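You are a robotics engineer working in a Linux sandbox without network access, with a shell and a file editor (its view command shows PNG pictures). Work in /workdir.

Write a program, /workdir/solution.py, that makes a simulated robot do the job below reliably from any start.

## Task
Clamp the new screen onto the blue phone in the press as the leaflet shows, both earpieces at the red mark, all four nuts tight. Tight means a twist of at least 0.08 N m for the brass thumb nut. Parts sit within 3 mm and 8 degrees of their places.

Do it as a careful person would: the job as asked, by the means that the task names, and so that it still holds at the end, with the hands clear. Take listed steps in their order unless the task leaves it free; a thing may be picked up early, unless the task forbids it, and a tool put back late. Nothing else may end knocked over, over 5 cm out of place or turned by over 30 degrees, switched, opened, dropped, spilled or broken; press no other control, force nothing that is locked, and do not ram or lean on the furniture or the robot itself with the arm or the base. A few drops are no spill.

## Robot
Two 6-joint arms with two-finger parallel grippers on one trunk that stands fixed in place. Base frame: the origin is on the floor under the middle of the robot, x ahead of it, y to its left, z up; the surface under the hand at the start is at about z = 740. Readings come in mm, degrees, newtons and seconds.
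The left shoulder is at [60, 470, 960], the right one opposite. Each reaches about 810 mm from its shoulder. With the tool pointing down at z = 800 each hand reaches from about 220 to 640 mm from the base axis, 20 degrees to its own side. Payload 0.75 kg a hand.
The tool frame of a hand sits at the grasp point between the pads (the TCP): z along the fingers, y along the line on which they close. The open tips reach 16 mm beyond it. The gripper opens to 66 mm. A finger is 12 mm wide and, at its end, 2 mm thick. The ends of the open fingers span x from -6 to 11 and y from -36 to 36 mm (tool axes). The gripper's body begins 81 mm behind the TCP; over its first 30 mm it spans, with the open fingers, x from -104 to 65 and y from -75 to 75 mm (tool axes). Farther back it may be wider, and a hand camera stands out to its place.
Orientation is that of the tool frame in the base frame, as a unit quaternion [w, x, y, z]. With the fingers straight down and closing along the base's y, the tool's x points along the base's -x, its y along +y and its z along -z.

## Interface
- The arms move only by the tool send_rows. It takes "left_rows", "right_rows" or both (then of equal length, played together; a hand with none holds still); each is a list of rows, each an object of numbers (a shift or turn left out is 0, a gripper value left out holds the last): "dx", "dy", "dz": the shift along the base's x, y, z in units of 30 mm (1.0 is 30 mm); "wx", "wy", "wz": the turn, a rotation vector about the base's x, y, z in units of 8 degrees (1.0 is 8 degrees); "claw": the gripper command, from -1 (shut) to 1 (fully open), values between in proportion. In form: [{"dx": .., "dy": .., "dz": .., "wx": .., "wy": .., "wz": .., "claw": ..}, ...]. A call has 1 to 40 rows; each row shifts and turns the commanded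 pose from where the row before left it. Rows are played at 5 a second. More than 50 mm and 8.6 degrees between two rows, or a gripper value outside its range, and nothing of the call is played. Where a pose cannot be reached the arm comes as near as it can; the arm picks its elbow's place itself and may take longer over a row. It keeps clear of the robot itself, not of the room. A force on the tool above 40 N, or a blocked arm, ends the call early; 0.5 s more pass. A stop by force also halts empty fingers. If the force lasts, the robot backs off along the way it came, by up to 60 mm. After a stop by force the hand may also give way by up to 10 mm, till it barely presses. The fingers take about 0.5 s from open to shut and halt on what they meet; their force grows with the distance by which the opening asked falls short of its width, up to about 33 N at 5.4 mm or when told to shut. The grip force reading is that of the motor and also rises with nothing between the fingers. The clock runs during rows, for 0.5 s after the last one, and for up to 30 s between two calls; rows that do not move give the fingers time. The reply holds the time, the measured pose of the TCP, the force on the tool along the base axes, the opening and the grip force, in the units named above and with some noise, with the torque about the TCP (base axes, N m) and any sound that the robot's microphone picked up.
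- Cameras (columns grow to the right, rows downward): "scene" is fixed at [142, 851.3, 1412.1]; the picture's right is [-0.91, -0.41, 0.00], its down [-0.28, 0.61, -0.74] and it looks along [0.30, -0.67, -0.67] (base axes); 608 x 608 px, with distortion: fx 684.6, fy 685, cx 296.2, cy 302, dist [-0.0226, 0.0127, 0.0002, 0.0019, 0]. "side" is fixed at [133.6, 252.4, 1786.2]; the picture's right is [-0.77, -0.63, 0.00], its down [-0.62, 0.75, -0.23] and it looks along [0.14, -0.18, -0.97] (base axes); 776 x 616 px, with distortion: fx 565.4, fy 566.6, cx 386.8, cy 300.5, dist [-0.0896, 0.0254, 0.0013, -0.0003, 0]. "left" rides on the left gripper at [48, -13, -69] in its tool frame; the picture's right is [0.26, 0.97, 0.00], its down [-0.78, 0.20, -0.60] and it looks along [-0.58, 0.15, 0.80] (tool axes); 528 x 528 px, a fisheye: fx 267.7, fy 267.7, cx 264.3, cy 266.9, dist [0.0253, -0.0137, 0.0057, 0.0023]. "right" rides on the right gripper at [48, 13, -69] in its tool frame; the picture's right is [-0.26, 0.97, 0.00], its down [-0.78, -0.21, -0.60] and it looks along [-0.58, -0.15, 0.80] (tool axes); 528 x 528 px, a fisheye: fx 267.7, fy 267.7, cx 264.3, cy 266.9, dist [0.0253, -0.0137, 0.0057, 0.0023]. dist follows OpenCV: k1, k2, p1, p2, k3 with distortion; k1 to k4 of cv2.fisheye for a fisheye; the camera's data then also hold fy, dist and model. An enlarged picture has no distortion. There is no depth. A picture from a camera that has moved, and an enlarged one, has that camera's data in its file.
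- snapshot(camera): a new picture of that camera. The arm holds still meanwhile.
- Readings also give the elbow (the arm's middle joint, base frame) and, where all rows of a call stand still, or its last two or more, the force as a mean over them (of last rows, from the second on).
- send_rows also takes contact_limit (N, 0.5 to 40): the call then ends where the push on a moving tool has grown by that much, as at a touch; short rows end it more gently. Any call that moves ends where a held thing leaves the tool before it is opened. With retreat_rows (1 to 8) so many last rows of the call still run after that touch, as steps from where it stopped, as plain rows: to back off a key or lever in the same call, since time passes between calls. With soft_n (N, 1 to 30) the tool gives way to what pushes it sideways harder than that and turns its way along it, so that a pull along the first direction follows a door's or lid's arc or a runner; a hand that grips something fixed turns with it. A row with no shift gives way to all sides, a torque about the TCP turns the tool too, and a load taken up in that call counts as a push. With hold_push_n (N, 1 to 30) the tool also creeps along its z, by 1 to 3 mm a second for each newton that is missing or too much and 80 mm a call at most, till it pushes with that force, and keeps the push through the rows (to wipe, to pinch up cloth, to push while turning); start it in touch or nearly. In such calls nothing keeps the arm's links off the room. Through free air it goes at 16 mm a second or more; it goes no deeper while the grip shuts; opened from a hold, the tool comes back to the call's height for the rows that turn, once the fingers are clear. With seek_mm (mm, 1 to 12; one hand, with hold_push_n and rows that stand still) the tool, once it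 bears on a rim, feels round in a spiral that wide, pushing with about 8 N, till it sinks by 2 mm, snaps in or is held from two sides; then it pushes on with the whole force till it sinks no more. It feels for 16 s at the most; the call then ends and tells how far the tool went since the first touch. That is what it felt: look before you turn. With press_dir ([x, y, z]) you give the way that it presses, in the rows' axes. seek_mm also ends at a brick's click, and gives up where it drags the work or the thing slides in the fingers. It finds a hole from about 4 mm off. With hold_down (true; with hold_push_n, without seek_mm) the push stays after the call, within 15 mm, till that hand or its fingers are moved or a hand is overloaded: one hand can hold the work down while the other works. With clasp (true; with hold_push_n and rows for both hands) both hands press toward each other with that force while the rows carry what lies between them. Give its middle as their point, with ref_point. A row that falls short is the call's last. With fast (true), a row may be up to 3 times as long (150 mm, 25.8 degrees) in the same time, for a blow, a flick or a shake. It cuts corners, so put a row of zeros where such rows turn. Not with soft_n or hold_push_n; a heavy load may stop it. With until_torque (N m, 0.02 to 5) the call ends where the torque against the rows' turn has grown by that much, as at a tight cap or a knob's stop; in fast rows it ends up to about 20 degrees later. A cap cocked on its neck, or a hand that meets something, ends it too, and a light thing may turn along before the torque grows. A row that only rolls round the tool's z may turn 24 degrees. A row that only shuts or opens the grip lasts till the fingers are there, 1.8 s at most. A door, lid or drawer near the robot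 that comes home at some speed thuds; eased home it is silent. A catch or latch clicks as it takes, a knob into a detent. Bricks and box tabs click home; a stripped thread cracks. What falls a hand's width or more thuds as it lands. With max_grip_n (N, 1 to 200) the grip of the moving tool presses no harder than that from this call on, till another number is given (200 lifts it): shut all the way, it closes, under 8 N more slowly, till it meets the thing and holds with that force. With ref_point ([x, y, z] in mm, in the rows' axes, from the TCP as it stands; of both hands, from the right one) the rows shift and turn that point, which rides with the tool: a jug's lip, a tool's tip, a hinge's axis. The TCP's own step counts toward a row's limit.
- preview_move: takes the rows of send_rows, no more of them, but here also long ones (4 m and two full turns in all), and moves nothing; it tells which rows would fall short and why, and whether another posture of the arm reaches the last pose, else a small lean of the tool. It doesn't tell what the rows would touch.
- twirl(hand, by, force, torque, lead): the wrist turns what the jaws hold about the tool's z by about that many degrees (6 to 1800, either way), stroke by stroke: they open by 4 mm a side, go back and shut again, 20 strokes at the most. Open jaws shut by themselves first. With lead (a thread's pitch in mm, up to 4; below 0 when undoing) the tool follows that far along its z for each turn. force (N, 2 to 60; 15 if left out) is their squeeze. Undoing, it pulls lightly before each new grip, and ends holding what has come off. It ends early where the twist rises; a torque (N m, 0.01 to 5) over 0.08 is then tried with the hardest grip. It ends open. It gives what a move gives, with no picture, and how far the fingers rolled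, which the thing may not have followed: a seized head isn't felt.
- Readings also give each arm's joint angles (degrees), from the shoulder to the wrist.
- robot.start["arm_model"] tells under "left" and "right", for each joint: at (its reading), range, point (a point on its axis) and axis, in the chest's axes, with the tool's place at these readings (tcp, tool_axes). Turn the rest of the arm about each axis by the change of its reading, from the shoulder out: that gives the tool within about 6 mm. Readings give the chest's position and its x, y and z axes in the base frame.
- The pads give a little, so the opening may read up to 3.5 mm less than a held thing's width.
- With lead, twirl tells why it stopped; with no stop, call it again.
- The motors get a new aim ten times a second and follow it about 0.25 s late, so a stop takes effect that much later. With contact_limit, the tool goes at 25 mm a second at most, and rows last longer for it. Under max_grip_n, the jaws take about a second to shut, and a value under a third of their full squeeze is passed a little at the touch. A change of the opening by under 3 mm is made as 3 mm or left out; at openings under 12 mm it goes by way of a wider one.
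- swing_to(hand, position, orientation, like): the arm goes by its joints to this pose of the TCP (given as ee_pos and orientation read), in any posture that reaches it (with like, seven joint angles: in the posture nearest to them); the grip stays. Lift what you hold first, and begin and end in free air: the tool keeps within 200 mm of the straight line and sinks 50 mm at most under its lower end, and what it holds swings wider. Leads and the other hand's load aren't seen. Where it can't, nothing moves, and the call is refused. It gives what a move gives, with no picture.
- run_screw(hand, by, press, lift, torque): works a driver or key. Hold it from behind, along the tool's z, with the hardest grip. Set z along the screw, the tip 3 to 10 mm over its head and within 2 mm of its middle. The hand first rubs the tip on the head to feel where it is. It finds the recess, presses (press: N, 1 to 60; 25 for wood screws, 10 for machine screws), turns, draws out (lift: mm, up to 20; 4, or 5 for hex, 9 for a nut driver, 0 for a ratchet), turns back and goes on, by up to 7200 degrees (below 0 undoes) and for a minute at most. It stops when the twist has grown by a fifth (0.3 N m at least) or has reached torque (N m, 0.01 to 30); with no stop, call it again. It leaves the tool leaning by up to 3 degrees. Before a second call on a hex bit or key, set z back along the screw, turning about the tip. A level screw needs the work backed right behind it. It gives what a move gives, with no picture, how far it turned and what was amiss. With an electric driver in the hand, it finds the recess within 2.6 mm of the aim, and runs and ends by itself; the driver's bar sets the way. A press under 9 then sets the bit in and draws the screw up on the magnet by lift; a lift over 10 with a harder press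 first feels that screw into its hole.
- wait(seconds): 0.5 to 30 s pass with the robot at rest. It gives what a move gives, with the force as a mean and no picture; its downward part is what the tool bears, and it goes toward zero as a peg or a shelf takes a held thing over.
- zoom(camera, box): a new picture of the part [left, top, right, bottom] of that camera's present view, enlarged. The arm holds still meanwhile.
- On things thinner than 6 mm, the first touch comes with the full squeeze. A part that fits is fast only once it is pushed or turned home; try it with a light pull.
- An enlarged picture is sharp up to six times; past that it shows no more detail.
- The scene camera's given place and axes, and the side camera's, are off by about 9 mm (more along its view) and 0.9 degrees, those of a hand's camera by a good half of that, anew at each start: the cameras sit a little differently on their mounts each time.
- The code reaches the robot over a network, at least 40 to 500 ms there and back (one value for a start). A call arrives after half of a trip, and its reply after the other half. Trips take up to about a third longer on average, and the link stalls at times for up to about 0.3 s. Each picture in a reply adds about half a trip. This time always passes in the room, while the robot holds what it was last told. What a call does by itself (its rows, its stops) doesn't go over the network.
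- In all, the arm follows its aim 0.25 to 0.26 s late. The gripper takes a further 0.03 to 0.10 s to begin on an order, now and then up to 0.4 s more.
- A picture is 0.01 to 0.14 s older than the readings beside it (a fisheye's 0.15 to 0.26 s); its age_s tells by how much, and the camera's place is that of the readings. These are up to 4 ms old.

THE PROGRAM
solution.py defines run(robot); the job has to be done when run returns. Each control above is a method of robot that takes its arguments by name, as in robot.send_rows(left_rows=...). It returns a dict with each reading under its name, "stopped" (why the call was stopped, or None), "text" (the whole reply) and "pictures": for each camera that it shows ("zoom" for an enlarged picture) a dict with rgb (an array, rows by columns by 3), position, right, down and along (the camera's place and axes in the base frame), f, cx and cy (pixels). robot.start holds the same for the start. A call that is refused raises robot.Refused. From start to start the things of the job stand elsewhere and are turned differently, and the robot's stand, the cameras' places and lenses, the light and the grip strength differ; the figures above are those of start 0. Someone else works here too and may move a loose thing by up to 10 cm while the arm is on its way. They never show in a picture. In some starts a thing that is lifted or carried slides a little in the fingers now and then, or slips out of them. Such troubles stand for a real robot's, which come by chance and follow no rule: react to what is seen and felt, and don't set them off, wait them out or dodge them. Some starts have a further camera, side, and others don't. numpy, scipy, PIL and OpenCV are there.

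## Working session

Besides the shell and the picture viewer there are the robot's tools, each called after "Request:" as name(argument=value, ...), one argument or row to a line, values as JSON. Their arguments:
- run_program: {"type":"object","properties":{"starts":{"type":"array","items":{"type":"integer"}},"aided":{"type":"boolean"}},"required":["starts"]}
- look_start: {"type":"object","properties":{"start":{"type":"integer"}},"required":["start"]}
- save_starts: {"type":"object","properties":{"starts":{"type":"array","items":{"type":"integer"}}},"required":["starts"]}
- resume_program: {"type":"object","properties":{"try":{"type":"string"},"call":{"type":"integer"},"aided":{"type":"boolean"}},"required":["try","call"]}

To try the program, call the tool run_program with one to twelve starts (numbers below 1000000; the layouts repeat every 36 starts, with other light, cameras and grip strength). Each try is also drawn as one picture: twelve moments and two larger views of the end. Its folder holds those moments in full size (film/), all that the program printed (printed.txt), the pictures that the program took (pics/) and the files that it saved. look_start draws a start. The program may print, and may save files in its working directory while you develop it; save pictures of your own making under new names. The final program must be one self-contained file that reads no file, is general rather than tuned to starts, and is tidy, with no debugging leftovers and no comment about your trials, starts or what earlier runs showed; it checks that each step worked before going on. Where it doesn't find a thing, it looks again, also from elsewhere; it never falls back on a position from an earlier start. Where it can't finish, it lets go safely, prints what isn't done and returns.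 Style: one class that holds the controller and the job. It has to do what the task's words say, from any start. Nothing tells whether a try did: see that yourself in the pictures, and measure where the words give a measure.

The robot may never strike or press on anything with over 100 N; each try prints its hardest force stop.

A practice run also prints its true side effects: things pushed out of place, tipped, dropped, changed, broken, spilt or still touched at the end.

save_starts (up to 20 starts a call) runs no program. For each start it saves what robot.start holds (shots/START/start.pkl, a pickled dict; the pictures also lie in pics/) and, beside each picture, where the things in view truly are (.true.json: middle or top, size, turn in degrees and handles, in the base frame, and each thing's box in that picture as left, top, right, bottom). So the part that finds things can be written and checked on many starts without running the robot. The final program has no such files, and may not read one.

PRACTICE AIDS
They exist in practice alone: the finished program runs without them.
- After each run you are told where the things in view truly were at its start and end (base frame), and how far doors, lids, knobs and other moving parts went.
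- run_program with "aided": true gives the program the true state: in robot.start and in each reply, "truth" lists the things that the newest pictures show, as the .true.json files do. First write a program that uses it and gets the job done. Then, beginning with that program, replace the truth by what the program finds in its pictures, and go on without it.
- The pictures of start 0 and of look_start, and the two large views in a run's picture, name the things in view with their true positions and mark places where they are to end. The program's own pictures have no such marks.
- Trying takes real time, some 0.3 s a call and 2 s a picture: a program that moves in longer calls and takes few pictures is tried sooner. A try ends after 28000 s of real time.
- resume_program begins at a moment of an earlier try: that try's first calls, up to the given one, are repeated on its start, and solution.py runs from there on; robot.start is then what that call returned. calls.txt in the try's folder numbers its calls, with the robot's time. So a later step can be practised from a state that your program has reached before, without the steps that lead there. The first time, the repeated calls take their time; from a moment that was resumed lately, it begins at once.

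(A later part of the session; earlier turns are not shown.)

```bash
cd /workdir; ls; wc -l src/*.py; cp -r src src_054; cat src/a_head.py src/b_control.py
```

```text
dev
pics
runs
shots
solution.py
src
src_049
src_051
src_052
start0
  689 src/a_head.py
  207 src/b_control.py
  127 src/c_look.py
   99 src/d_find.py
  189 src/e_plan.py
  245 src/f_handle.py
  188 src/g_job.py
 1744 total
"""Clamp a new screen onto a phone in a screen press, with two arms and their hand cameras.

Lengths are in mm and angles in degrees; poses are 4 x 4 matrices in the base frame unless
said otherwise. A part's frame lies in the middle of its underside, the press's in the middle
of its top face, with x toward the red mark.
"""
from collections import Counter
from contextlib import suppress
from functools import cache, partial
from itertools import islice, pairwise, product, takewhile

import cv2
import numpy as np
from scipy.optimize import least_squares
from scipy.spatial import ConvexHull
from scipy.spatial.transform import Rotation


class Trouble(Exception):
    """A step has not worked."""


class Record:
    """A bundle of named values."""

    def __init__(self, **values):
        self.__dict__.update(values)


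# ---------------------------------------------------------------------- rigid motions

def turn(x=0.0, y=0.0, z=0.0):
    """The pose that turns by this rotation vector."""
    pose = np.eye(4)
    pose[:3, :3] = cv2.Rodrigues(np.radians([x, y, z]))[0]
    return pose


def shift(x=0.0, y=0.0, z=0.0):
    pose = np.eye(4)
    pose[:3, 3] = x, y, z
    return pose


def inv(pose):
    back = np.eye(4)
    back[:3, :3] = pose[:3, :3].T
    back[:3, 3] = -pose[:3, :3].T @ pose[:3, 3]
    return back


def carry(pose, points):
    return np.asarray(points, float) @ pose[:3, :3].T + pose[:3, 3]


def twist(pose):
    """Shift and rotation vector of a pose."""
    return np.r_[pose[:3, 3], Rotation.from_matrix(pose[:3, :3]).as_rotvec(degrees=True)]


def untwist(vector):
    return shift(*vector[:3]) @ turn(*vector[3:])


def gap(start, end):
    """Shift and turn along the base axes that take one pose to another."""
    return np.r_[end[:3, 3] - start[:3, 3], twist(end @ inv(start))[3:]]


def unit(vector):
    return vector / np.maximum(np.linalg.norm(vector, axis=-1, keepdims=True), 1e-9)


def heading(pose):
    return np.degrees(np.arctan2(pose[1, 0], pose[0, 0]))


def tilt(pose):
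    return np.degrees(np.arccos(np.clip(pose[2, 2], -1, 1)))


def level(x, y, z, yaw=0.0):
    return shift(x, y, z) @ turn(z=yaw)


def rotation(pose):
    return shift(*-pose[:3, 3]) @ pose


def apart(a, b):
    """Distance between two poses, seen from above."""
    return np.hypot(*(a[:2, 3] - b[:2, 3]))


def wrap(angle, period=360):
    return (angle + period / 2) % period - period / 2


# ---------------------------------------------------------------------- shapes

# Tints weigh the four channels of a balanced image: red, green, blue and brass.
BRIGHT = np.array([1.0, 1, 1, 0]) / 3
DARK = -BRIGHT
STEEL = BRIGHT.copy()
RED = np.array([1.0, -1, 0, 0])
GREEN = np.array([-0.5, 1, -0.5, 0])
BLUE = np.array([-1.0, 0, 1, 0])
WARM = -BLUE
YELLOW = np.array([0.5, 0.5, -1, 0])
SILVER = 0.6 * BRIGHT + BLUE
BRASS = np.array([0.0, 0, 0, 1])


def rect(hx, hy, radius=0.0, at=(0, 0)):
    if not radius:
        return np.array([(hx, hy), (-hx, hy), (-hx, -hy), (hx, -hy)], float) + at
    arc = np.radians(np.linspace(0, 90, 6))
    return np.vstack([corner + radius * np.c_[np.cos(arc + k * np.pi / 2), np.sin(arc + k * np.pi / 2)]
                      for k, corner in enumerate(rect(hx - radius, hy - radius))]) + at


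def box(x0, x1, y0, y1):
    return rect((x1 - x0) / 2, (y1 - y0) / 2, at=((x0 + x1) / 2, (y0 + y1) / 2))


def disc(radius, at=(0, 0), count=20):
    arc = np.arange(count) * 2 * np.pi / count
    return radius * np.c_[np.cos(arc), np.sin(arc)] + at


def layers(*rings):
    return np.vstack([np.c_[ring, np.full(len(ring), z)] for ring, z in rings])


def prism(ring, bottom, top):
    return layers((ring, bottom), (ring, top))


def solid(points, tint=None, weight=1.0, floor=-1e9, step=2.0, opaque=True, glossy=False):
    """A convex body. It stands out by its tint, or by darkness too if glossy; its outline counts above floor."""
    hull = ConvexHull(points)
    edges = [(*np.delete(face, k), f, g) for f, face in enumerate(hull.simplices)
             for k, g in enumerate(hull.neighbors[f]) if f < g]
    return Record(points=points, middle=points.mean(0), faces=hull.equations, edges=np.array(edges),
                  planes=np.unique(hull.equations.round(6), axis=0),
                  tint=tint, weight=weight, floor=floor, step=step, opaque=opaque, glossy=glossy)


def mark(ring, z, tint, weight=1.0, step=2.0):
    """A patch of colour or the mouth of a hole."""
    return solid(prism(ring, z, z + 0.02), tint, weight, step=step, opaque=False)


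def silhouette(body, eye):
    """Points on a body's outline as seen from eye, with the directions along it and out of it."""
    front = body.faces[:, :3] @ eye + body.faces[:, 3] > 0
    edges = body.edges[front[body.edges[:, 2]] != front[body.edges[:, 3]]]
    a, b = body.points[edges[:, 0]], body.points[edges[:, 1]]
    ends = np.cumsum(np.linalg.norm(b - a, axis=1))
    run = np.arange(body.step / 2, ends[-1] if len(ends) else 0, body.step)
    k = np.searchsorted(ends, run)
    along = unit(b - a)[k]
    points = b[k] - along * (ends[k] - run)[:, None]
    out = unit(np.cross(along, points - eye))
    out *= np.sign(((points - body.middle) * out).sum(1))[:, None]
    keep = points[:, 2] > body.floor
    return points[keep], along[keep], out[keep]


def pierced(body, eye, points, reach=1.0):
    """Which sight lines from eye to the points meet the body."""
    start = body.planes[:, :3] @ eye + body.planes[:, 3]
    rate = (points - eye) @ body.planes[:, :3].T
    share = -start / np.where(np.abs(rate) < 1e-9, 1e-9, rate)
    enter = np.where(rate < 0, share, 0).max(1)
    leave = np.where(rate >= 0, share, reach).min(1)
    return enter < np.minimum(leave, reach)


def outline(shape, pose, others=()):
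    """The visible outline of a shape at a pose in the camera's frame, among other shapes."""
    eye = inv(pose)[:3, 3]
    parts = [(k, *silhouette(body, eye)) for k, body in enumerate(shape) if body.tint is not None]
    owner = np.concatenate([np.full(len(part[1]), part[0]) for part in parts])
    points, along, out = (np.vstack([part[i] for part in parts]) for i in (1, 2, 3))
    hidden = np.zeros(len(points), bool)
    for k, body in enumerate(shape):
        if body.opaque:
            hit = pierced(body, eye, points + 0.05 * out, 0.998)
            alike = np.array([other.tint is body.tint for other in shape])[owner] & (owner != k)
            for side in (0.05, 1.0) if alike.any() else ():
                hit |= alike & pierced(body, eye, points + side * out, 9.0)
            hidden |= hit & (owner != k)
    for other, where in others:
        across = inv(where) @ pose
        for body, side in product(other, (-1.0, 1.5)):
            if body.opaque:
                hidden |= pierced(body, carry(across, eye), carry(across, points + side * out), 0.995)
    owner = owner[~hidden]
    tints = np.array([np.zeros(4) if body.tint is None else body.tint for body in shape])
    return Record(points=points[~hidden], along=along[~hidden], out=out[~hidden], tint=tints[owner],
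                  weight=np.array([body.weight for body in shape])[owner],
                  glossy=np.array([body.glossy for body in shape])[owner])


# ---------------------------------------------------------------------- pictures

SPANS = 9, 6, 4, 3, 2, 1.2, 0.8, 0.6


def project(pic, points):
    """Pixels of points in the camera's frame, for a fisheye picture or an enlarged one."""
    x, y, z = np.moveaxis(points, -1, 0)
    if pic.get('model') == 'fisheye':
        radius = np.hypot(x, y)
        angle = np.arctan2(radius, z)
        gain = angle * np.polyval(np.r_[pic['dist'][::-1], 1], angle * angle) / np.maximum(radius, 1e-9)
    else:
        gain = 1 / np.maximum(z, 1e-3)
    return np.stack([pic['cx'] + pic['f'] * gain * x, pic['cy'] + pic.get('fy', pic['f']) * gain * y], -1) - 0.5


def in_picture(pic, pixels, margin=4):
    rows, columns = pic['rgb'].shape[:2]
    inside = ((pixels > margin) & (pixels < [columns - 1 - margin, rows - 1 - margin])).all(-1)
    if pic.get('model') == 'fisheye':
        inside &= np.hypot(pixels[..., 0] - pic['cx'], pixels[..., 1] - pic['cy']) < 1.1 * pic['f'] - margin
    return inside


def sample(image, pixels):
    pixels = np.clip(pixels, -9, 9999).astype(np.float32)
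    return cv2.remap(image, pixels[..., 0], pixels[..., 1], cv2.INTER_LINEAR, borderMode=cv2.BORDER_REPLICATE)


def colour_cast(pic):
    """The tint that a camera gives the grey table."""
    colours = pic['rgb'][20:200, 100:430].reshape(-1, 3).astype(float)
    bright = colours.mean(1)
    grey = (bright > 0.8 * np.percentile(bright, 60)) & (np.ptp(colours, axis=1) < 0.22 * bright) & (bright < 235)
    cast = np.median(colours[grey], 0) if grey.sum() > 100 else np.ones(3)
    return cast / cast.mean()


def balance(pic, cast):
    """Add the picture's image, in which the table is about 1 in every colour; brass is yellow or glints."""
    image = cv2.GaussianBlur(pic['rgb'].astype(np.float32), (0, 0), 0.7) / np.float32(cast)
    image /= max(np.percentile(image[::4, ::4].mean(2), 75), 60)
    pic['image'] = np.dstack([image, np.maximum(image @ np.float32(YELLOW[:3]), image.mean(2) - 0.85)])
    return pic


def find_edges(pic, rim, pose, span):
    """For each point of an outline, the nearest edge of the right tint within span."""
    def pixels(points):
        return project(pic, carry(pose, points))

    centre = pixels(rim.points)
    slope = np.stack([pixels(rim.points + 0.01 * axis) - centre for axis in np.eye(3)], -1) / 0.01
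    tangent = unit(np.einsum('nij,nj->ni', slope, rim.along))
    normal = tangent[:, ::-1] * [1, -1]
    lever = np.einsum('ni,nij->nj', normal, slope)
    scale = (lever * rim.out).sum(1)
    normal, lever, scale = normal * np.sign(scale)[:, None], lever * np.sign(scale)[:, None], np.abs(scale)
    reach = np.clip(span * scale, 2.0, 45.0)[:, None]
    run = np.arange(-np.ceil(reach.max()) - 2, np.ceil(reach.max()) + 2.1, 0.5)
    line = centre[:, None] + normal[:, None] * run[:, None]
    profile = sum(sample(pic['image'], line + side * tangent[:, None]) for side in (-1, 0, 1)) / 3
    change = np.pad(profile[:, :-4] - profile[:, 4:], ((0, 0), (2, 2), (0, 0)))
    fall = np.maximum(np.einsum('nsc,nc->ns', change, rim.tint), 0.7 * rim.glossy[:, None] * (change @ DARK))
    peak = (fall >= np.roll(fall, 1, 1)) & (fall > np.roll(fall, -1, 1)) & in_picture(pic, line)
    merit = fall * peak * (1 - 0.7 * (run / reach) ** 2) * (np.abs(run) <= reach)
    n, k = np.arange(len(merit)), np.clip(merit.argmax(1), 3, len(run) - 4)
    before, top, after = fall[n, k - 1], fall[n, k], fall[n, k + 1]
    miss = run[k] + 0.25 * np.clip((before - after) / np.minimum(before - 2 * top + after, -1e-6), -1, 1)
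    seen = in_picture(pic, centre)
    strength = np.clip((merit[n, k] - 0.02) / 0.08, 0, 1) * seen
    return miss, np.c_[lever, np.radians(np.cross(rim.points, lever))], scale, strength, seen


def fit(pic, shape, guess, prior, others, spans):
    """Fit a shape's outline to a picture, from a guess with this prior weight; poses are in the camera's frame."""
    pose = guess
    for span in spans:
        rim = outline(shape, pose, others)
        if len(rim.points) < 8:
            return Record(pose=guess, info=prior, hits=0.0, share=0.0)
        miss, rows, scale, strength, seen = find_edges(pic, rim, pose, span)
        base = strength * rim.weight / (0.25 + (0.25 * scale) ** 2)
        away, step = twist(inv(guess) @ pose), np.zeros(6)
        for width in (1.0, 0.7, 0.5, 0.35, 0.35):
            weight = base / (1 + ((miss - rows @ step) / np.maximum(width * span * scale, 0.5)) ** 2) ** 2
            info = (rows.T * weight) @ rows + prior
            step = np.linalg.solve(info, (rows.T * weight) @ miss - prior @ away)
        pose = pose @ untwist(step)
    hits = (strength * (np.abs(miss - rows @ step) < np.maximum(0.9, 0.5 * scale))).sum()
    return Record(pose=pose, info=info, hits=hits, share=hits / max(seen.sum(), 1))


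def top_view(pic, camera, points):
    """The picture's colours at a grid of points in the base frame; blank where it does not show them."""
    pixels = project(pic, carry(inv(camera), points))
    return sample(pic['image'], pixels) * in_picture(pic, pixels)[..., None]


def coloured(image, colour):
    """Where an image lies within a colour's ranges of hue, saturation and value."""
    hsv = cv2.cvtColor(image[..., :3].copy(), cv2.COLOR_RGB2HSV)
    hsv[..., 0] = (hsv[..., 0] + 60) % 360 - 60
    return cv2.inRange(hsv, *np.array(colour, float).T) > 0


def level_grid(middle, height, reach, step):
    run = np.arange(-reach, reach, step)
    return np.stack(np.broadcast_arrays(middle[0] + run[:, None], middle[1] + run, height), -1)


def shadow(shape, pose, eye, grid):
    """The cells of a level grid that a shape hides from an eye."""
    cells = np.zeros(grid.shape[:2], np.uint8)
    for body in shape:
        rays = carry(pose, body.points) - eye
        points = (eye + rays * (grid[0, 0, 2] - eye[2]) / rays[:, 2:] - grid[0, 0]) / (grid[1, 0, 0] - grid[0, 0, 0])
        cv2.fillConvexPoly(cells, cv2.convexHull(np.int32(np.rint(points[:, 1::-1]))), 1)
    return cells


def patches_of(pic, camera, kind, grid, others):
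    """Where a small part's colour shows in a level grid, apart from the others that are known."""
    patch = np.float32(coloured(top_view(pic, camera, grid), kind.colour))
    for other in others:
        patch *= 1 - shadow(other.kind.shape, other.pose, camera[:3, 3], grid)
    return patch


def peaks(scores, count, spacing):
    """The best cells of a map of scores."""
    while scores.max() > 0.4 and count:
        i, j = np.unravel_index(scores.argmax(), scores.shape)
        yield scores[i, j], (i, j)
        cv2.circle(scores, (int(j), int(i)), spacing, 0, -1)
        count -= 1


def blobs(pic, camera, kind, others):
    """Poses on the table where a patch of a small part's colour and size shows, with their scores."""
    grid = level_grid(camera[:2, 3], TABLE + kind.height / 2, 290, 2)
    radius = np.hypot(*np.mgrid[-34:35:2, -34:35:2])
    inside, around = radius < 8, (radius > 28) & (radius < 34)
    scores = cv2.filter2D(patches_of(pic, camera, kind, grid, others), -1, inside / inside.sum() - 2 * around / around.sum())
    return [(score, level(*grid[cell][:2], TABLE) @ resting(kind, np.eye(4))) for score, cell in peaks(scores, 3, 10)]


def match(pic, camera, kind, point, others):
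    """For each way that a small part can lie, its poses near a point that best cover a patch of its colour."""
    grid, eye = level_grid(point, point[2], 45, 0.5), camera[:3, 3]
    patch = patches_of(pic, camera, kind, grid, others)
    for rest in kind.rests:
        found = []
< truncated lines 379-627 >
...able's grid that a thing covers, with a margin round it."""
    points = carry(pose, kind.points)[:, None, :2] + disc(margin, count=8)
    cells = (points.reshape(-1, 2) - GRID[0, 0, :2])[:, ::-1] / CELL
    return cv2.fillConvexPoly(np.zeros(GRID.shape[:2], np.uint8), cv2.convexHull(np.int32(16 * cells)), 1, shift=4) > 0


def covered(things, margin=0.0):
    return np.any([footprint(thing.kind, thing.pose, margin) for thing in things], axis=0)


def places(kind):
    """Where things of a kind are let go, in the press's frame; each place is a list of equally good poses."""
    if kind is STOP:
        return [[level(*PEG * corner, 0, yaw)] for corner, yaw in zip(CORNERS, (90, 180, 0, -90))]
    below = list(takewhile(lambda other: other is not kind, [*FLATS, BAR]))
    height = THREAD_START if kind is NUT else max(3, sum(other.height for other in below) - (len(below) > 1))
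    spots = POST * CORNERS if kind is NUT else [(POST[0], 0), (-POST[0], 0)] if kind is BAR else [(0, 0)]
    return [[level(*spot, height, yaw) for yaw in range(90 * (kind is BAR), 360, kind.symmetry or 60)] for spot in spots]


def grips(kind):
    """The ways to hold a kind of thing: the tool's pose in its frame, its lean, the tips' height and a cost.

    The press is held by a post, a nut on the tool's axis, and a flat part
    best where the fingers pass between the posts.
    """
    found = []
    for lean in LEANS:
        if kind is PRESS:
            ways = [(*post, 3, yaw) for post, yaw in product(POST * CORNERS, range(0, 360, 45))]
        elif kind is STOP:
            ways = [(3.5, 7, 7, 0), (3.5, 7, 7, 180), (7, 3.5, 7, 90), (7, 3.5, 7, 270)]
        elif kind is NUT:
            ways = [(*spot, 3, 30 * k) for k, spot in enumerate(disc(-TIPS[0, 3], count=12))]
        elif kind is BAR:
            ways = product([0], [0], [2], (0, 180))
        else:
            x, y, z = carry(places(kind)[0][0] @ grip_at(0, 0, 1, 0, lean), hand_points(WIDEST)).T
            low, deep = x[(z < POST_TOP) & (np.abs(np.abs(y) - POST[1]) < 4)], max(kind.height - 9.5, -6.5)
            ways = [(x * np.cos(np.radians(yaw)), 0, z, yaw) for x, z, yaw in
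                    product((-28, -14, 0, 14, 28, -(low.min() + low.max()) / 2), {deep, max(deep, 0)}, (0, 180))]
        for (x, y, z, yaw), bank in product(ways, (0, -10, 10) if kind is BAR else [0]):
            lift = 5 * abs(np.sin(np.radians(lean))) + 0.2 * abs(bank)
            found.append(Record(pose=grip_at(x, y, z + lift, yaw, lean, bank), laid=grip_at(x, y, z + lift, yaw, lean),
                                lean=np.hypot(lean, bank), tips=z, point=np.array([x, y, 0]), style=(z, yaw, lean, bank),
                                cost=abs(lean) + 3 * abs(bank) + 0.4 * abs(x) + 3 * max(0, z - kind.height + 8.5)))
    return found


def turning_grips(kind, pose):
    """Ways to hold a tumbled part, with the jaws level and square to its axis.

    Each has a rest: how the part can be laid, nearest to upright, by leaning the tool otherwise.
    """
    along = np.degrees(np.arctan2(pose[1, 2], pose[0, 2]))
    for yaw, lean, z in product(along + np.arange(0, 360, 30 if tilt(pose) > 160 else 180), LEANS, (6, 10)):
        turned = turn(z=-yaw) @ rotation(pose)
        points, tipped = carry(turned, kind.points), np.degrees(np.arctan2(turned[0, 2], turned[2, 2]))
        x, y, _ = (points.min(0) + points.max(0)) / 2
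        tool = inv(turned) @ grip_at(x - lean / 20, y, points[:, 2].min() + z, 0, lean)
        tip = next(tip for tip in (0, 90, -90, 180) if abs(wrap(lean - tipped + tip)) < LEANS[-1] + 14)
        wanted = wrap(lean - tipped + tip)
        later = np.clip(wanted, LEANS[0], LEANS[-1])
        yield Record(pose=tool, laid=tool, tips=0, style=(z, round(yaw, -1), lean),
                     cost=max(abs(lean), abs(later)) + 2 * abs(wanted - later) + abs(tip) + 15 * (z - 6),
                     rest=resting(kind, turn(y=later - lean) @ turned))


def tow(pose, hitch, pull):
    """The poses that the press slides through when it is pulled at a point."""
    path, count = [pose], int(np.linalg.norm(pull) / 8) + 1
    for _ in range(count):
        arm, step = path[-1][:3, :3] @ hitch, np.r_[pull, 0] / count
        swing = np.degrees((arm[0] * step[1] - arm[1] * step[0]) / (arm @ arm + GYRATION ** 2))
        path.append(level(*path[-1][:3, 3] + arm + step, heading(path[-1]) + swing) @ shift(*-hitch))
    return path


for part in PRESS, *PARTS:
    part.grips = grips(part)


class ScreenJob:
    """Controls the two arms and does the job."""

    def __init__(self, robot):
        self.robot = robot
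        self.now = robot.start
        self.hands = [Record(side=side, aim=None, slack=np.zeros(6), friction=FRICTION.copy(), offsets=np.zeros(6),
                             mount=MOUNT[side], lens=None, cast=None, held=None, hold=None, origin=None)
                      for side in SIDE]
        self.things = []
        self.trays = []
        self.bare = np.zeros(GRID.shape[:2], bool)
        self.press = Record(kind=PRESS, pose=level(0, 0, PRESS_TOP))
        self.stands = []
        self.sightings = []
        self.failures = Counter()

    # ------------------------------------------------------------------ moving

    def joints(self, hand):
        """The true joint angles, from the readings of the joints and of the tool."""
        coarse = np.array(self.now[hand.side + '_joint angles'])[[0, 1, 3, 4, 5, 6]]
        read = shift(*self.now[hand.side + '_ee_pos'])
        read[:3, :3] = Rotation.from_quat(np.roll(self.now[hand.side + '_orientation'], -1)).as_matrix()
        pose, rates = chain(hand.side, coarse)
        finer = np.linalg.lstsq(np.vstack([rates, 1.2 * np.eye(6)]), np.r_[gap(pose, read), np.zeros(6)], rcond=None)
        return coarse + finer[0] + hand.offsets

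    def tool(self, hand):
        return chain(hand.side, self.joints(hand))[0]

    def opening(self, hand):
        return self.now[hand.side + '_width']

    def reaches(self, hand, pose, spare=0.0):
        """Whether a pose lies within the joints' ranges and keeps the hand off the robot's cross beam."""
        joints = joints_for(hand.side, pose) - hand.offsets
        if (joints < LOWEST + spare).any() or (joints > HIGHEST - spare / 4).any():
            return False
        if pose[0, 3] > BEAM_FRONT + 160:
            return True
        x, _, z = carry(chain(hand.side, joints)[0], hand_points(WIDEST)).T
        return not ((x < BEAM_FRONT + spare) & (z < BEAM_TOP + spare)).any()

    @staticmethod
    def aim_for(hand, joints, ways=0.0, urge=0.0):
        """The aim that carries the arm at these joint angles, and moves each joint its way against friction."""
        upper, fore = np.sin(np.radians([joints[1] + 11, joints[1] + joints[2]]))
        sag = np.array([0, -0.62 * (upper + fore), -0.55 * fore, 0, 0, 0])
        return joints - hand.offsets + sag + hand.slack + (hand.friction + 0.55 * np.abs(sag) + urge) * ways

    def sync(self, hand):
        """Tell the arm its aim outright, in free air: rows only shift it, and it drifts under load."""
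        aim = self.aim_for(hand, self.joints(hand)) if hand.aim is None else hand.aim
        pose = chain(hand.side, aim)[0]
        try:
            self.now = self.robot.swing_to(
                hand=hand.side, position=pose[:3, 3].tolist(), like=np.insert(aim, 2, 0).tolist(),
                orientation=np.roll(Rotation.from_matrix(pose[:3, :3]).as_quat(), 1).tolist())
        except self.robot.Refused:
            pass
        hand.aim = aim

    def play(self, hand, rows, **options):
        for first in range(0, len(rows), 40):
            self.now = self.robot.send_rows(**{hand.side + '_rows': rows[first:first + 40]}, **options)
            if self.now['stopped']:
                hand.aim = self.joints(hand) - hand.offsets
                raise Trouble(f"the {hand.side} arm was stopped: {self.now['stopped']}")

    def rows_to(self, hand, aim, speed):
        """Rows that take the wrist straight to a new aim."""
        start, end = chain(hand.side, hand.aim)[0], chain(hand.side, aim)[0]
        swing = np.degrees(np.arccos(min(1, start[:3, 2] @ end[:3, 2])))
        count = 1 + int(max(np.linalg.norm(end[:3, 3] - start[:3, 3]) / speed, swing / 8))
        while True:
            poses = [start]
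            for share in np.arange(1, count) / count:
                axis = unit(start[:3, 2] + share * (end[:3, 2] - start[:3, 2]))
                wrist = (1 - share) * carry(start, [0, 0, -HAND]) + share * carry(end, [0, 0, -HAND])
                joints = joints_for(hand.side, shift(*wrist + HAND * axis) @ pointing(axis))
                joints[5] = hand.aim[5] + share * (aim[5] - hand.aim[5])
                poses.append(chain(hand.side, joints)[0])
            steps = np.array([gap(a, b) for a, b in zip(poses, poses[1:] + [end])])
            excess = max(np.linalg.norm(steps[:, :3], axis=1).max() / 48, np.linalg.norm(steps[:, 3:], axis=1).max() / 8.4)
            if excess <= 1:
                break
            count = max(count + 1, int(count * excess))
            if count > 200:
                raise Trouble(f'the {hand.side} arm finds no smooth way')
        hand.aim = aim
        return [dict(zip(('dx', 'dy', 'dz', 'wx', 'wy', 'wz'), (step / [30, 30, 30, 8, 8, 8]).tolist()))
                for step in steps]

    def drive(self, hand, waypoints, speed, free=True, still=0, urge=0.0):
        """Move through joint angles. A joint that is not free keeps its aim, so that friction holds it."""
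        rows, last = [], self.joints(hand)
        for joints in waypoints:
            for stage in (joints,) if rows else (last, joints):
                aim = self.aim_for(hand, stage, np.clip((joints - last) / 0.03, -1, 1), urge)
                rows += self.rows_to(hand, np.where(free, aim, hand.aim), speed)
            last = joints
        self.play(hand, rows + [{}] * still)

    def go(self, hand, *poses, speed=25, still=0, touching=False):
        """Move through poses; from a move in free air, learn how far each joint falls short."""
        if not all(self.reaches(hand, pose, -4) for pose in poses):
            raise Trouble(f'the {hand.side} arm does not reach')
        waypoints = [self.joints(hand)] + [joints_for(hand.side, pose) for pose in poses]
        self.drive(hand, waypoints[1:], speed, still=still)
        if not touching:
            step = waypoints[-1] - waypoints[-2]
            short = (np.abs(step) > 0.8) * np.clip(waypoints[-1] - self.joints(hand), -0.7, 0.7)
            hand.slack += 0.2 * short
            hand.friction += 0.1 * short * np.sign(step)

    def rates(self, hand, point):
        """How fast each joint shifts and turns the frame point on the tool."""
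        pose, rates = chain(hand.side, self.joints(hand))
        rates[:3] += np.radians(np.cross(rates[3:].T, pose[:3, :3] @ point[:3, 3])).T
        return rates

    def settle(self, hand, goal, point, across=1.0, up=1.5, yaw=0.8, lean=1.2, tries=12):
        """Bring the frame point on the tool within these limits of goal, by as few joints as will do."""
        limits, urge = np.array([across, across, up, lean, lean, yaw]), np.zeros(6)
        for _ in range(tries):
            joints, rates = self.joints(hand), self.rates(hand, point) / limits[:, None]
            miss = gap(self.tool(hand) @ point, goal) / limits
            if np.abs(miss).max() < 1:
                return
            for free in JOINT_SETS:
                step = np.zeros(6)
                step[free] = np.linalg.lstsq(rates[:, free], miss, rcond=None)[0]
                if np.abs(miss - rates @ step).max() < 0.7:
                    break
            self.drive(hand, [joints + step], 10, free, urge=urge)
            stuck = (self.joints(hand) - joints) * np.sign(step) < 0.4 * np.abs(step)
            urge = np.where(free, (urge + 0.1) * stuck, urge)

    def ease(self, hand, point, *steps, speed=3):
        """Shift the aim of the frame point on the tool step by step, with shoulder and wrist alone.

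        The arm is soft, so that what a step cannot go becomes a light push.
        """
        rates, rows = self.rates(hand, point), []
        for step in steps:
            change = np.zeros(6)
            change[[1, 3, 4, 5]] = np.linalg.solve(rates[np.ix_([0, 1, 2, 5], [1, 3, 4, 5])], np.r_[step, 0])
            rows += self.rows_to(hand, hand.aim + change, speed)
        self.play(hand, rows)

    def lower(self, hand, point, depth):
        """Go straight down from rest, with shoulder and wrist alone."""
        step = np.zeros(6)
        step[[1, 3, 4]] = np.linalg.solve(self.rates(hand, point)[:3, [1, 3, 4]], [0, 0, -depth])
        self.drive(hand, [self.joints(hand) + step], 3, np.abs(step) > 0.15)

    def roll(self, hand, angle, still=0, **options):
        """Turn the tool about its own axis, clockwise as seen from above; return the twist against it."""
        count, axis = int(abs(angle) / 23) + 1, chain(hand.side, hand.aim)[0][:3, 2]
        hand.aim = hand.aim + [0, 0, 0, 0, 0, SIDE[hand.side] * angle]
        row = dict(zip(('wx', 'wy', 'wz'), (axis * angle / count / 8).tolist()))
        self.play(hand, [row] * count + [{}] * still, **options)
        return -np.sign(angle) * axis @ self.now[hand.side + '_moment']

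    def relax(self, hand):
        """Stop pushing."""
        self.drive(hand, [self.joints(hand)], 25)

    def travel(self, hand, pose, still=0):
        """Go up, across above everything on the table, and down to a pose."""
        def raised(low):
            return shift(z=max(0, height - low[2, 3])) @ low

        self.sync(hand)
        here = self.tool(hand)
        height = PRESS_TOP + POST_TOP + TIP + 22
        if hand.held:
            height += 15 + 60 * np.sin(np.radians(max(tilt(here @ DOWN), tilt(pose @ DOWN))))
        route = [self.within_reach(hand, raised(here)), self.within_reach(hand, raised(pose)), pose]
        self.go(hand, *route, speed=25 if hand.held else 40, still=still)

    def within_reach(self, hand, pose):
        """The pose, leaned away from the shoulder about the TCP as far as the arm needs."""
        out = unit((pose[:3, 3] - SHOULDER[hand.side]) * [1, 1, 0])
        for lean in range(0, 61, 2):
            leaned = pose.copy()
            leaned[:3, :3] = turn(*lean * np.cross(out, [0, 0, 1]))[:3, :3] @ pose[:3, :3]
            if self.reaches(hand, leaned):
                return leaned
        return pose

    def park(self, hand):
        home = shift(280, -400 * SIDE[hand.side], 960) @ DOWN
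        if apart(self.tool(hand), home) > 30:
            self.travel(hand, home)

    def call_on(self, hand):
        """Get the other hand out of the way."""
        self.park(self.hands[hand is self.hands[0]])

    def set_jaws(self, hand, opening):
        self.play(hand, [{'claw': min(1.0, 2 * opening / WIDEST - 1)}] * 2)

    def shut_jaws(self, hand, force):
        self.play(hand, [{'claw': -1.0}] * 3, max_grip_n=force)
```

```bash
cd /workdir; sed -n 378,628p src/a_head.py
```

```text
    @cache
    def edges(tint, way):
        grey = image @ np.float32(tint)
        slope = np.dstack([cv2.Sobel(grey, -1, 0, 1), cv2.Sobel(grey, -1, 1, 0)]) / 4
        fall = -slope @ np.float32([np.cos(way * np.pi / 8), np.sin(way * np.pi / 8)])
        strength = np.clip((fall - 0.02) / 0.1, 0, 1) * (fall > 0.88 * np.linalg.norm(slope, axis=2))
        return np.pad(cv2.dilate(strength, np.ones((3, 3))), margin)

    def mean_at(maps, points, yaw):
        cells = np.rint(points[:, :2] @ turn(z=-yaw)[:2, :2] / step).astype(int) + margin
        return sum(part[i:i + len(grid), j:j + len(grid)] for part, (i, j) in zip(maps, cells)) / len(cells)

    patches = [(np.pad(np.float32(coloured(image, colour)), margin), points) for colour, points in kind.patches]
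    yaws = np.arange(0, max(kind.symmetry, 1), np.degrees(1.5 * step / radius))
    best, best_yaw = np.zeros((2, *grid.shape[:2]), np.float32)
    for yaw in yaws:
        ways = np.rint((np.degrees(np.arctan2(rim.out[keep, 1], rim.out[keep, 0])) + yaw) / 22.5) % 16
        score = mean_at(map(edges, map(tuple, rim.tint[keep]), ways), rim.points[keep], yaw)
        for patch, points in patches:
            score *= np.minimum(1, 1.4 * mean_at([patch] * len(points), points, yaw))
        best_yaw[score > best], best = yaw, np.maximum(best, score)
    return [(score, level(*grid[cell][:2], rest, best_yaw[cell]))
            for score, cell in peaks(cv2.GaussianBlur(best, (0, 0), 0.8), kind.count + 2, int(20 / step))]


# ---------------------------------------------------------------------- the robot

SIDE = {'left': -1, 'right': 1}
SHOULDER = {'left': np.array([60, 470, 960.0]), 'right': np.array([60, -470, 960.0])}
MOUNT = {'left': shift(47.8, -12.7, -69.05) @ turn(-31.12, -23.97, 72.44),
         'right': shift(47.8, 12.7, -69.05) @ turn(-25.67, -33.37, 100.83)}
BEAM_FRONT, BEAM_TOP = 174.0, 852.0
UPPER_ARM, FOREARM, HAND = np.array([59.55, 0, 300]), 300.0, 199.8
LOWEST = np.array([-120, -60, 27, -120, 12, -171.0])
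HIGHEST = np.array([120, 70, 170, 120, 122, 171.0])
FRICTION = np.array([0.24, 0.2, 0.15, 0.2, 0.2, 0.25])
GIVE = np.array([0.69, 0.3, 0.28, 1.2, 1.2, 0]) * 180 / np.pi / 1000
JOINT_SETS = sorted(map(np.array, list(product((False, True), repeat=6))[1:]), key=lambda free: free @ [5, 4, 6, 1, 1, 1])
POSTURE = np.array([1, 1, 0.5, 1.5, 1, 0.5])
DOWN = turn(y=180)
SIGHT = unit(np.array([-0.1, 0, 1]))
TIP = 16.0
TIPS = shift(3.25, 0, TIP)
WIDEST = 66.0
LEANS = range(-42, 43, 7)
STROKE, BIG_STEP, SMALL_STEP = 160.0, 15, 4


def chain(side, joints):
    """The tool's pose at these joint angles, and its rates of shift and turn for each joint."""
    sign, shoulder = SIDE[side], SHOULDER[side]
    waist = turn(z=sign * joints[0])[:3, :3]
    upper = waist @ turn(y=joints[1])[:3, :3]
    fore = upper @ turn(y=joints[2])[:3, :3]
    rolled = fore @ turn(z=sign * joints[3])[:3, :3]
    pose = np.eye(4)
    pose[:3, :3] = rolled @ (turn(y=joints[4]) @ turn(z=sign * joints[5]))[:3, :3]
    elbow = shoulder + upper @ UPPER_ARM
    wrist = elbow + FOREARM * fore[:, 2]
    pose[:3, 3] = wrist + HAND * pose[:3, 2]
    axes = np.array([sign * waist[:, 2], waist[:, 1], waist[:, 1], sign * fore[:, 2], rolled[:, 1],
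                     sign * pose[:3, 2]])
    levers = pose[:3, 3] - [shoulder, shoulder, elbow, wrist, wrist, wrist]
    return pose, np.vstack([np.radians(np.cross(axes, levers)).T, axes.T])


def joints_for(side, pose):
    """Joint angles for a pose of the tool; an elbow angle of 0 says that it is out of reach."""
    wrist = pose[:3, 3] - HAND * pose[:3, 2] - SHOULDER[side]
    upper, span = np.linalg.norm(UPPER_ARM), np.linalg.norm(wrist)
    if span > upper + FOREARM - 0.01:
        return np.zeros(6)
    crank = np.arctan2(UPPER_ARM[0], UPPER_ARM[2])
    waist, shoulder, elbow = np.degrees([
        np.arctan2(wrist[1], wrist[0]),
        np.arccos(wrist[2] / span) - np.arccos((upper ** 2 + span ** 2 - FOREARM ** 2) / (2 * upper * span)) - crank,
        np.pi - np.arccos((upper ** 2 + FOREARM ** 2 - span ** 2) / (2 * upper * FOREARM)) + crank])
    rest = inv(turn(z=waist) @ turn(y=shoulder + elbow)) @ pose
    swivel, pitch, roll = np.degrees([np.arctan2(rest[1, 2], rest[0, 2]), np.arccos(np.clip(rest[2, 2], -1, 1)),
                                      np.arctan2(rest[2, 1], -rest[2, 0])])
    return np.array([SIDE[side] * waist, shoulder, elbow, SIDE[side] * swivel, pitch, SIDE[side] * roll])


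def pointing(direction, yaw=0.0):
    """The tool's orientation when it leans from straight down, turned by yaw, to this direction."""
    axis = np.cross([0, 0, -1], unit(direction))
    return turn(*unit(axis) * np.degrees(np.arccos(-unit(direction)[2]))) @ turn(z=yaw) @ DOWN


def grip_at(x, y, z, yaw=0.0, lean=0.0, bank=0.0):
    """The tool's pose that has the point between its fingertips at x, y, z."""
    return level(x, y, z, yaw) @ turn(x=bank) @ turn(y=lean) @ DOWN @ inv(TIPS)


def finger(opening, sign):
    """A finger's cross sections in the tool's frame."""
    return [(box(x0, x1, inner + opening / 2, outer + opening / 2) * [1, sign], z)
            for x0, x1, inner, outer, z in ((-2, 8.5, 0, 2, TIP), (-29, 31, 4, 28, -48), (-31, 31, 5, 29, -64))]


@cache
def hand_points(opening):
    """Points all over the lower side of the fingers, the gripper's body and the camera."""
    points = []
    for sign in (-1, 1):
        for (a, za), (b, zb) in pairwise(finger(opening, sign)):
            for share in np.linspace(0, 1, int((za - zb) / 3) + 2):
                ring, part = a + share * (b - a), np.linspace(0, 1, 10, endpoint=False)[:, None, None]
                ring = (ring + part * (np.roll(ring, 1, 0) - ring)).reshape(-1, 2)
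                points.append(layers((ring, za + share * (zb - za))))
    for x0, x1, width, z in ((-37, 37, 76, -73), (37, 68, 25, -66), (-104, -37, 28, -90)):
        points.append(layers((np.array(list(product(np.linspace(x0, x1, 12), np.linspace(-width, width, 21)))), z)))
    return np.vstack(points)


# ---------------------------------------------------------------------- the job's things

TABLE = 740.0
PRESS_TOP = TABLE + 13.7
RAIL_TOP = TABLE + 12.5
LEDGES = TABLE, RAIL_TOP, RAIL_TOP + 25, RAIL_TOP + 42
CORNERS = [(1, -1), (1, 1), (-1, -1), (-1, 1)]
PEG, PEG_TOP = np.array([70, 37.5]), 13.5
POST, POST_TOP = np.array([30, 44.0]), 51.6
THREAD_START, THREAD_END, PITCH = 48.0, 42.0, 1.0
TEETH, TIGHT = 36, 0.08
FLAT = rect(61.5, 29, 8.3)
GYRATION = 80.0


def flat(thickness, tint, *marks):
    return [solid(prism(FLAT, 0, thickness), tint, floor=thickness - 0.5), *marks]


def kind(name, count, height, width, symmetry, shape, patches, rest=TABLE):
    """A sort of thing: the jaws span its width, its symmetry is the turn that leaves it the same,
    and its patches are colours, each with points on its top that have it."""
    return Record(**locals(), points=np.vstack([body.points for body in shape]), rests=[])


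def resting(kind, orientation):
    """The pose in which a thing that is turned so lies on a level top, about the origin."""
    points = carry(orientation, kind.points)
    return shift(*-points[:, :2].mean(0), -points[:, 2].min()) @ orientation


def may_tumble(kind, colour, whole, orientations):
    """Give a small part the shape by which it is known any way up, and the other ways in which it can lie."""
    kind.colour, kind.whole = colour, whole
    kind.points = np.vstack([body.points for body in whole])
    kind.rests = [np.eye(4), *(resting(kind, orientation) for orientation in orientations)]


def tumbled(kind, pose):
    return bool(kind.rests) and tilt(pose) > 30


def centroid(kind, pose):
    return carry(pose, kind.points).mean(0)


def underside(kind, pose):
    return carry(pose, kind.points)[:, 2].min()


def shape_at(kind, pose):
    return kind.whole if tumbled(kind, pose) else kind.shape


BLACK = (-60, 300), (0, 0.5), (0.05, 0.62)
GREY = (-60, 300), (0, 0.22), (0.6, 9)
LIGHT = (-60, 300), (0, 1), (0.45, 9)
SCARLET = (-20, 13), (0.4, 1), (0.4, 9)
ORANGE = (12, 40), (0.5, 1), (0.4, 9)
GOLD = (36, 70), (0.25, 1), (0.4, 9)
BRONZE = (30, 70), (0.28, 1), (0.2, 9)
GRASS = (100, 170), (0.25, 1), (0.4, 9)
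NAVY = (195, 240), (0.12, 1), (0.3, 9)
BARE = (-60, 300), (0, 0.07), (0.55, 1.35)
BORDER, MIDDLE = rect(59.5, 27, 6.3)[::2], disc(1, count=8) * [36, 18]

PRESS = kind('press', 1, 0, 6, 360, [
    solid(layers((rect(87, 67, 4), 0), (rect(88, 68, 5), -1), (rect(88, 68, 5), -12)), DARK, floor=-2, step=3),
    mark(rect(6, 12, 2, (78, 0)), 0.2, RED),
    *(solid(layers((rect(3, 3, at=PEG * c), PEG_TOP), (rect(4, 4, at=PEG * c), PEG_TOP - 1)), STEEL, 0.5, step=1)
      for c in CORNERS),
    *(solid(layers((disc(2, POST * c), POST_TOP), (disc(3, POST * c), POST_TOP - 1), (disc(3, POST * c), 0)),
            STEEL, 0.5, floor=32, step=1) for c in CORNERS)],
    [(BLACK, np.vstack([rect(78, 58), rect(10, 58)])), (SCARLET, rect(1, 5, at=(78, 0)))], PRESS_TOP)
STOP_BLOCKS = [prism(ring, 0, 24) for ring in (rect(7.9, 7.9), box(0, 21.9, -0.9, 7.9), box(-0.9, 7.9, 0, 21.9))]
STOP = kind('corner stop', 4, 24, 30, 360, [
    *(solid(block, WARM, floor=5, step=1) for block in STOP_BLOCKS),
    mark(rect(4.35, 4.35), 24, BLUE, 0.5, step=1)],
    [(ORANGE, np.array([(12, 3.5), (18, 3.5), (3.5, 12), (3.5, 18)]))])
BAR = kind('clamp bar', 2, 10, 20, 180, [
    solid(prism(rect(56, 10, 3), 0, 10), RED, floor=3),
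    *(mark(disc(3.75, (end, 0)), 10, -RED, step=1) for end in (-44, 44))],
    [(SCARLET, np.vstack([rect(32, 5), rect(10, 5)]))])
NUT = kind('thumb nut', 4, 14, 23.5, 0, [
    solid(prism(disc(11.7, count=36), 0, 14), BRASS, floor=4, step=1),
    mark(disc(3.1), 14, DARK, step=0.7)],
    [(LIGHT, disc(8, count=8))])
may_tumble(STOP, ((12, 40), (0.45, 1), (0.2, 9)),
           [*(solid(block, WARM, step=1) for block in STOP_BLOCKS),
            *(mark(rect(4.35, 4.35), z, BLUE, 0.5, step=1) for z in (-0.02, 24))],
           [turn(y=90) @ turn(z=-face) for face in (0, 45, 153.4, 180)])
may_tumble(NUT, BRONZE,
           [solid(prism(disc(11.7, count=36), 4, 14), BRASS, step=1), solid(prism(disc(6.6), 0, 4), BRASS, step=1),
            *(mark(disc(3.1), z, DARK, step=0.5) for z in (-0.02, 14))],
           [turn(y=angle) for angle in (38, 90, 180)])
GREEN_PAD = kind('green pad', 1, 3, 58, 180, flat(3, GREEN), [(GRASS, MIDDLE)], RAIL_TOP)
PHONE = kind('phone', 1, 8, 58, 360, flat(8, BLUE, mark(box(8, 18, -21, 21), 7.6, RED, 0.2)),
             [(NAVY, BORDER), (GREY, rect(15, 15, at=(-20, 0)))], RAIL_TOP)
BEZEL = kind('bezel', 1, 2, 58, 180, flat(2, BRIGHT, mark(rect(52, 24, 2), 2, DARK, 0.3)), [(GREY, BORDER)], RAIL_TOP)
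SCREEN = kind('screen', 1, 3, 58, 360, flat(3, BRIGHT, mark(box(-50.7, 43, -26, 26), 3, DARK, 0.5),
                                            mark(rect(1.7, 9, 1.5, (54, 0)), 3, DARK, 0.5, step=1)),
              [(BLACK, MIDDLE), (GREY, rect(56, 18))], RAIL_TOP)
YELLOW_PAD = kind('yellow pad', 1, 6, 58, 180, flat(6, YELLOW), [(GOLD, MIDDLE)], RAIL_TOP)
PLATE = kind('pressure plate', 1, 10, 58, 180,
             [solid(layers((rect(60.8, 28.3, 7.6), 10), (FLAT, 9.3), (FLAT, 0)), SILVER, floor=9, glossy=True)],
             [(GREY, MIDDLE)], RAIL_TOP)
FLATS = [GREEN_PAD, PHONE, BEZEL, SCREEN, YELLOW_PAD, PLATE]
PARTS = [STOP, BAR, NUT, GREEN_PAD, YELLOW_PAD, PHONE, SCREEN, BEZEL, PLATE]
TRAY = kind('tray', 6, 0, 0, 180, [solid(prism(rect(80, 42), -12.5, -8)),
                                   *(solid(prism(rect(8, 42, at=(x, 0)), -8, 0)) for x in (-52, 52))], [], RAIL_TOP)
CELL = 5.0
GRID = np.stack(np.broadcast_arrays(np.arange(0, 800, CELL)[:, None], np.arange(-600, 600, CELL), TABLE), -1)


def footprint(kind, pose, margin=0.0):
    """The cells of the table's grid that a thing covers, with a margin round it."""
    points = carry(pose, kind.points)[:, None, :2] + disc(margin, count=8)
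    cells = (points.reshape(-1, 2) - GRID[0, 0, :2])[:, ::-1] / CELL
    return cv2.fillConvexPoly(np.zeros(GRID.shape[:2], np.uint8), cv2.convexHull(np.int32(16 * cells)), 1, shift=4) > 0


def covered(things, margin=0.0):
    return np.any([footprint(thing.kind, thing.pose, margin) for thing in things], axis=0)


def places(kind):
    """Where things of a kind are let go, in the press's frame; each place is a list of equally good poses."""
    if kind is STOP:
        return [[level(*PEG * corner, 0, yaw)] for corner, yaw in zip(CORNERS, (90, 180, 0, -90))]
    below = list(takewhile(lambda other: other is not kind, [*FLATS, BAR]))
    height = THREAD_START if kind is NUT else max(3, sum(other.height for other in below) - (len(below) > 1))
    spots = POST * CORNERS if kind is NUT else [(POST[0], 0), (-POST[0], 0)] if kind is BAR else [(0, 0)]
    return [[level(*spot, height, yaw) for yaw in range(90 * (kind is BAR), 360, kind.symmetry or 60)] for spot in spots]


def grips(kind):
```

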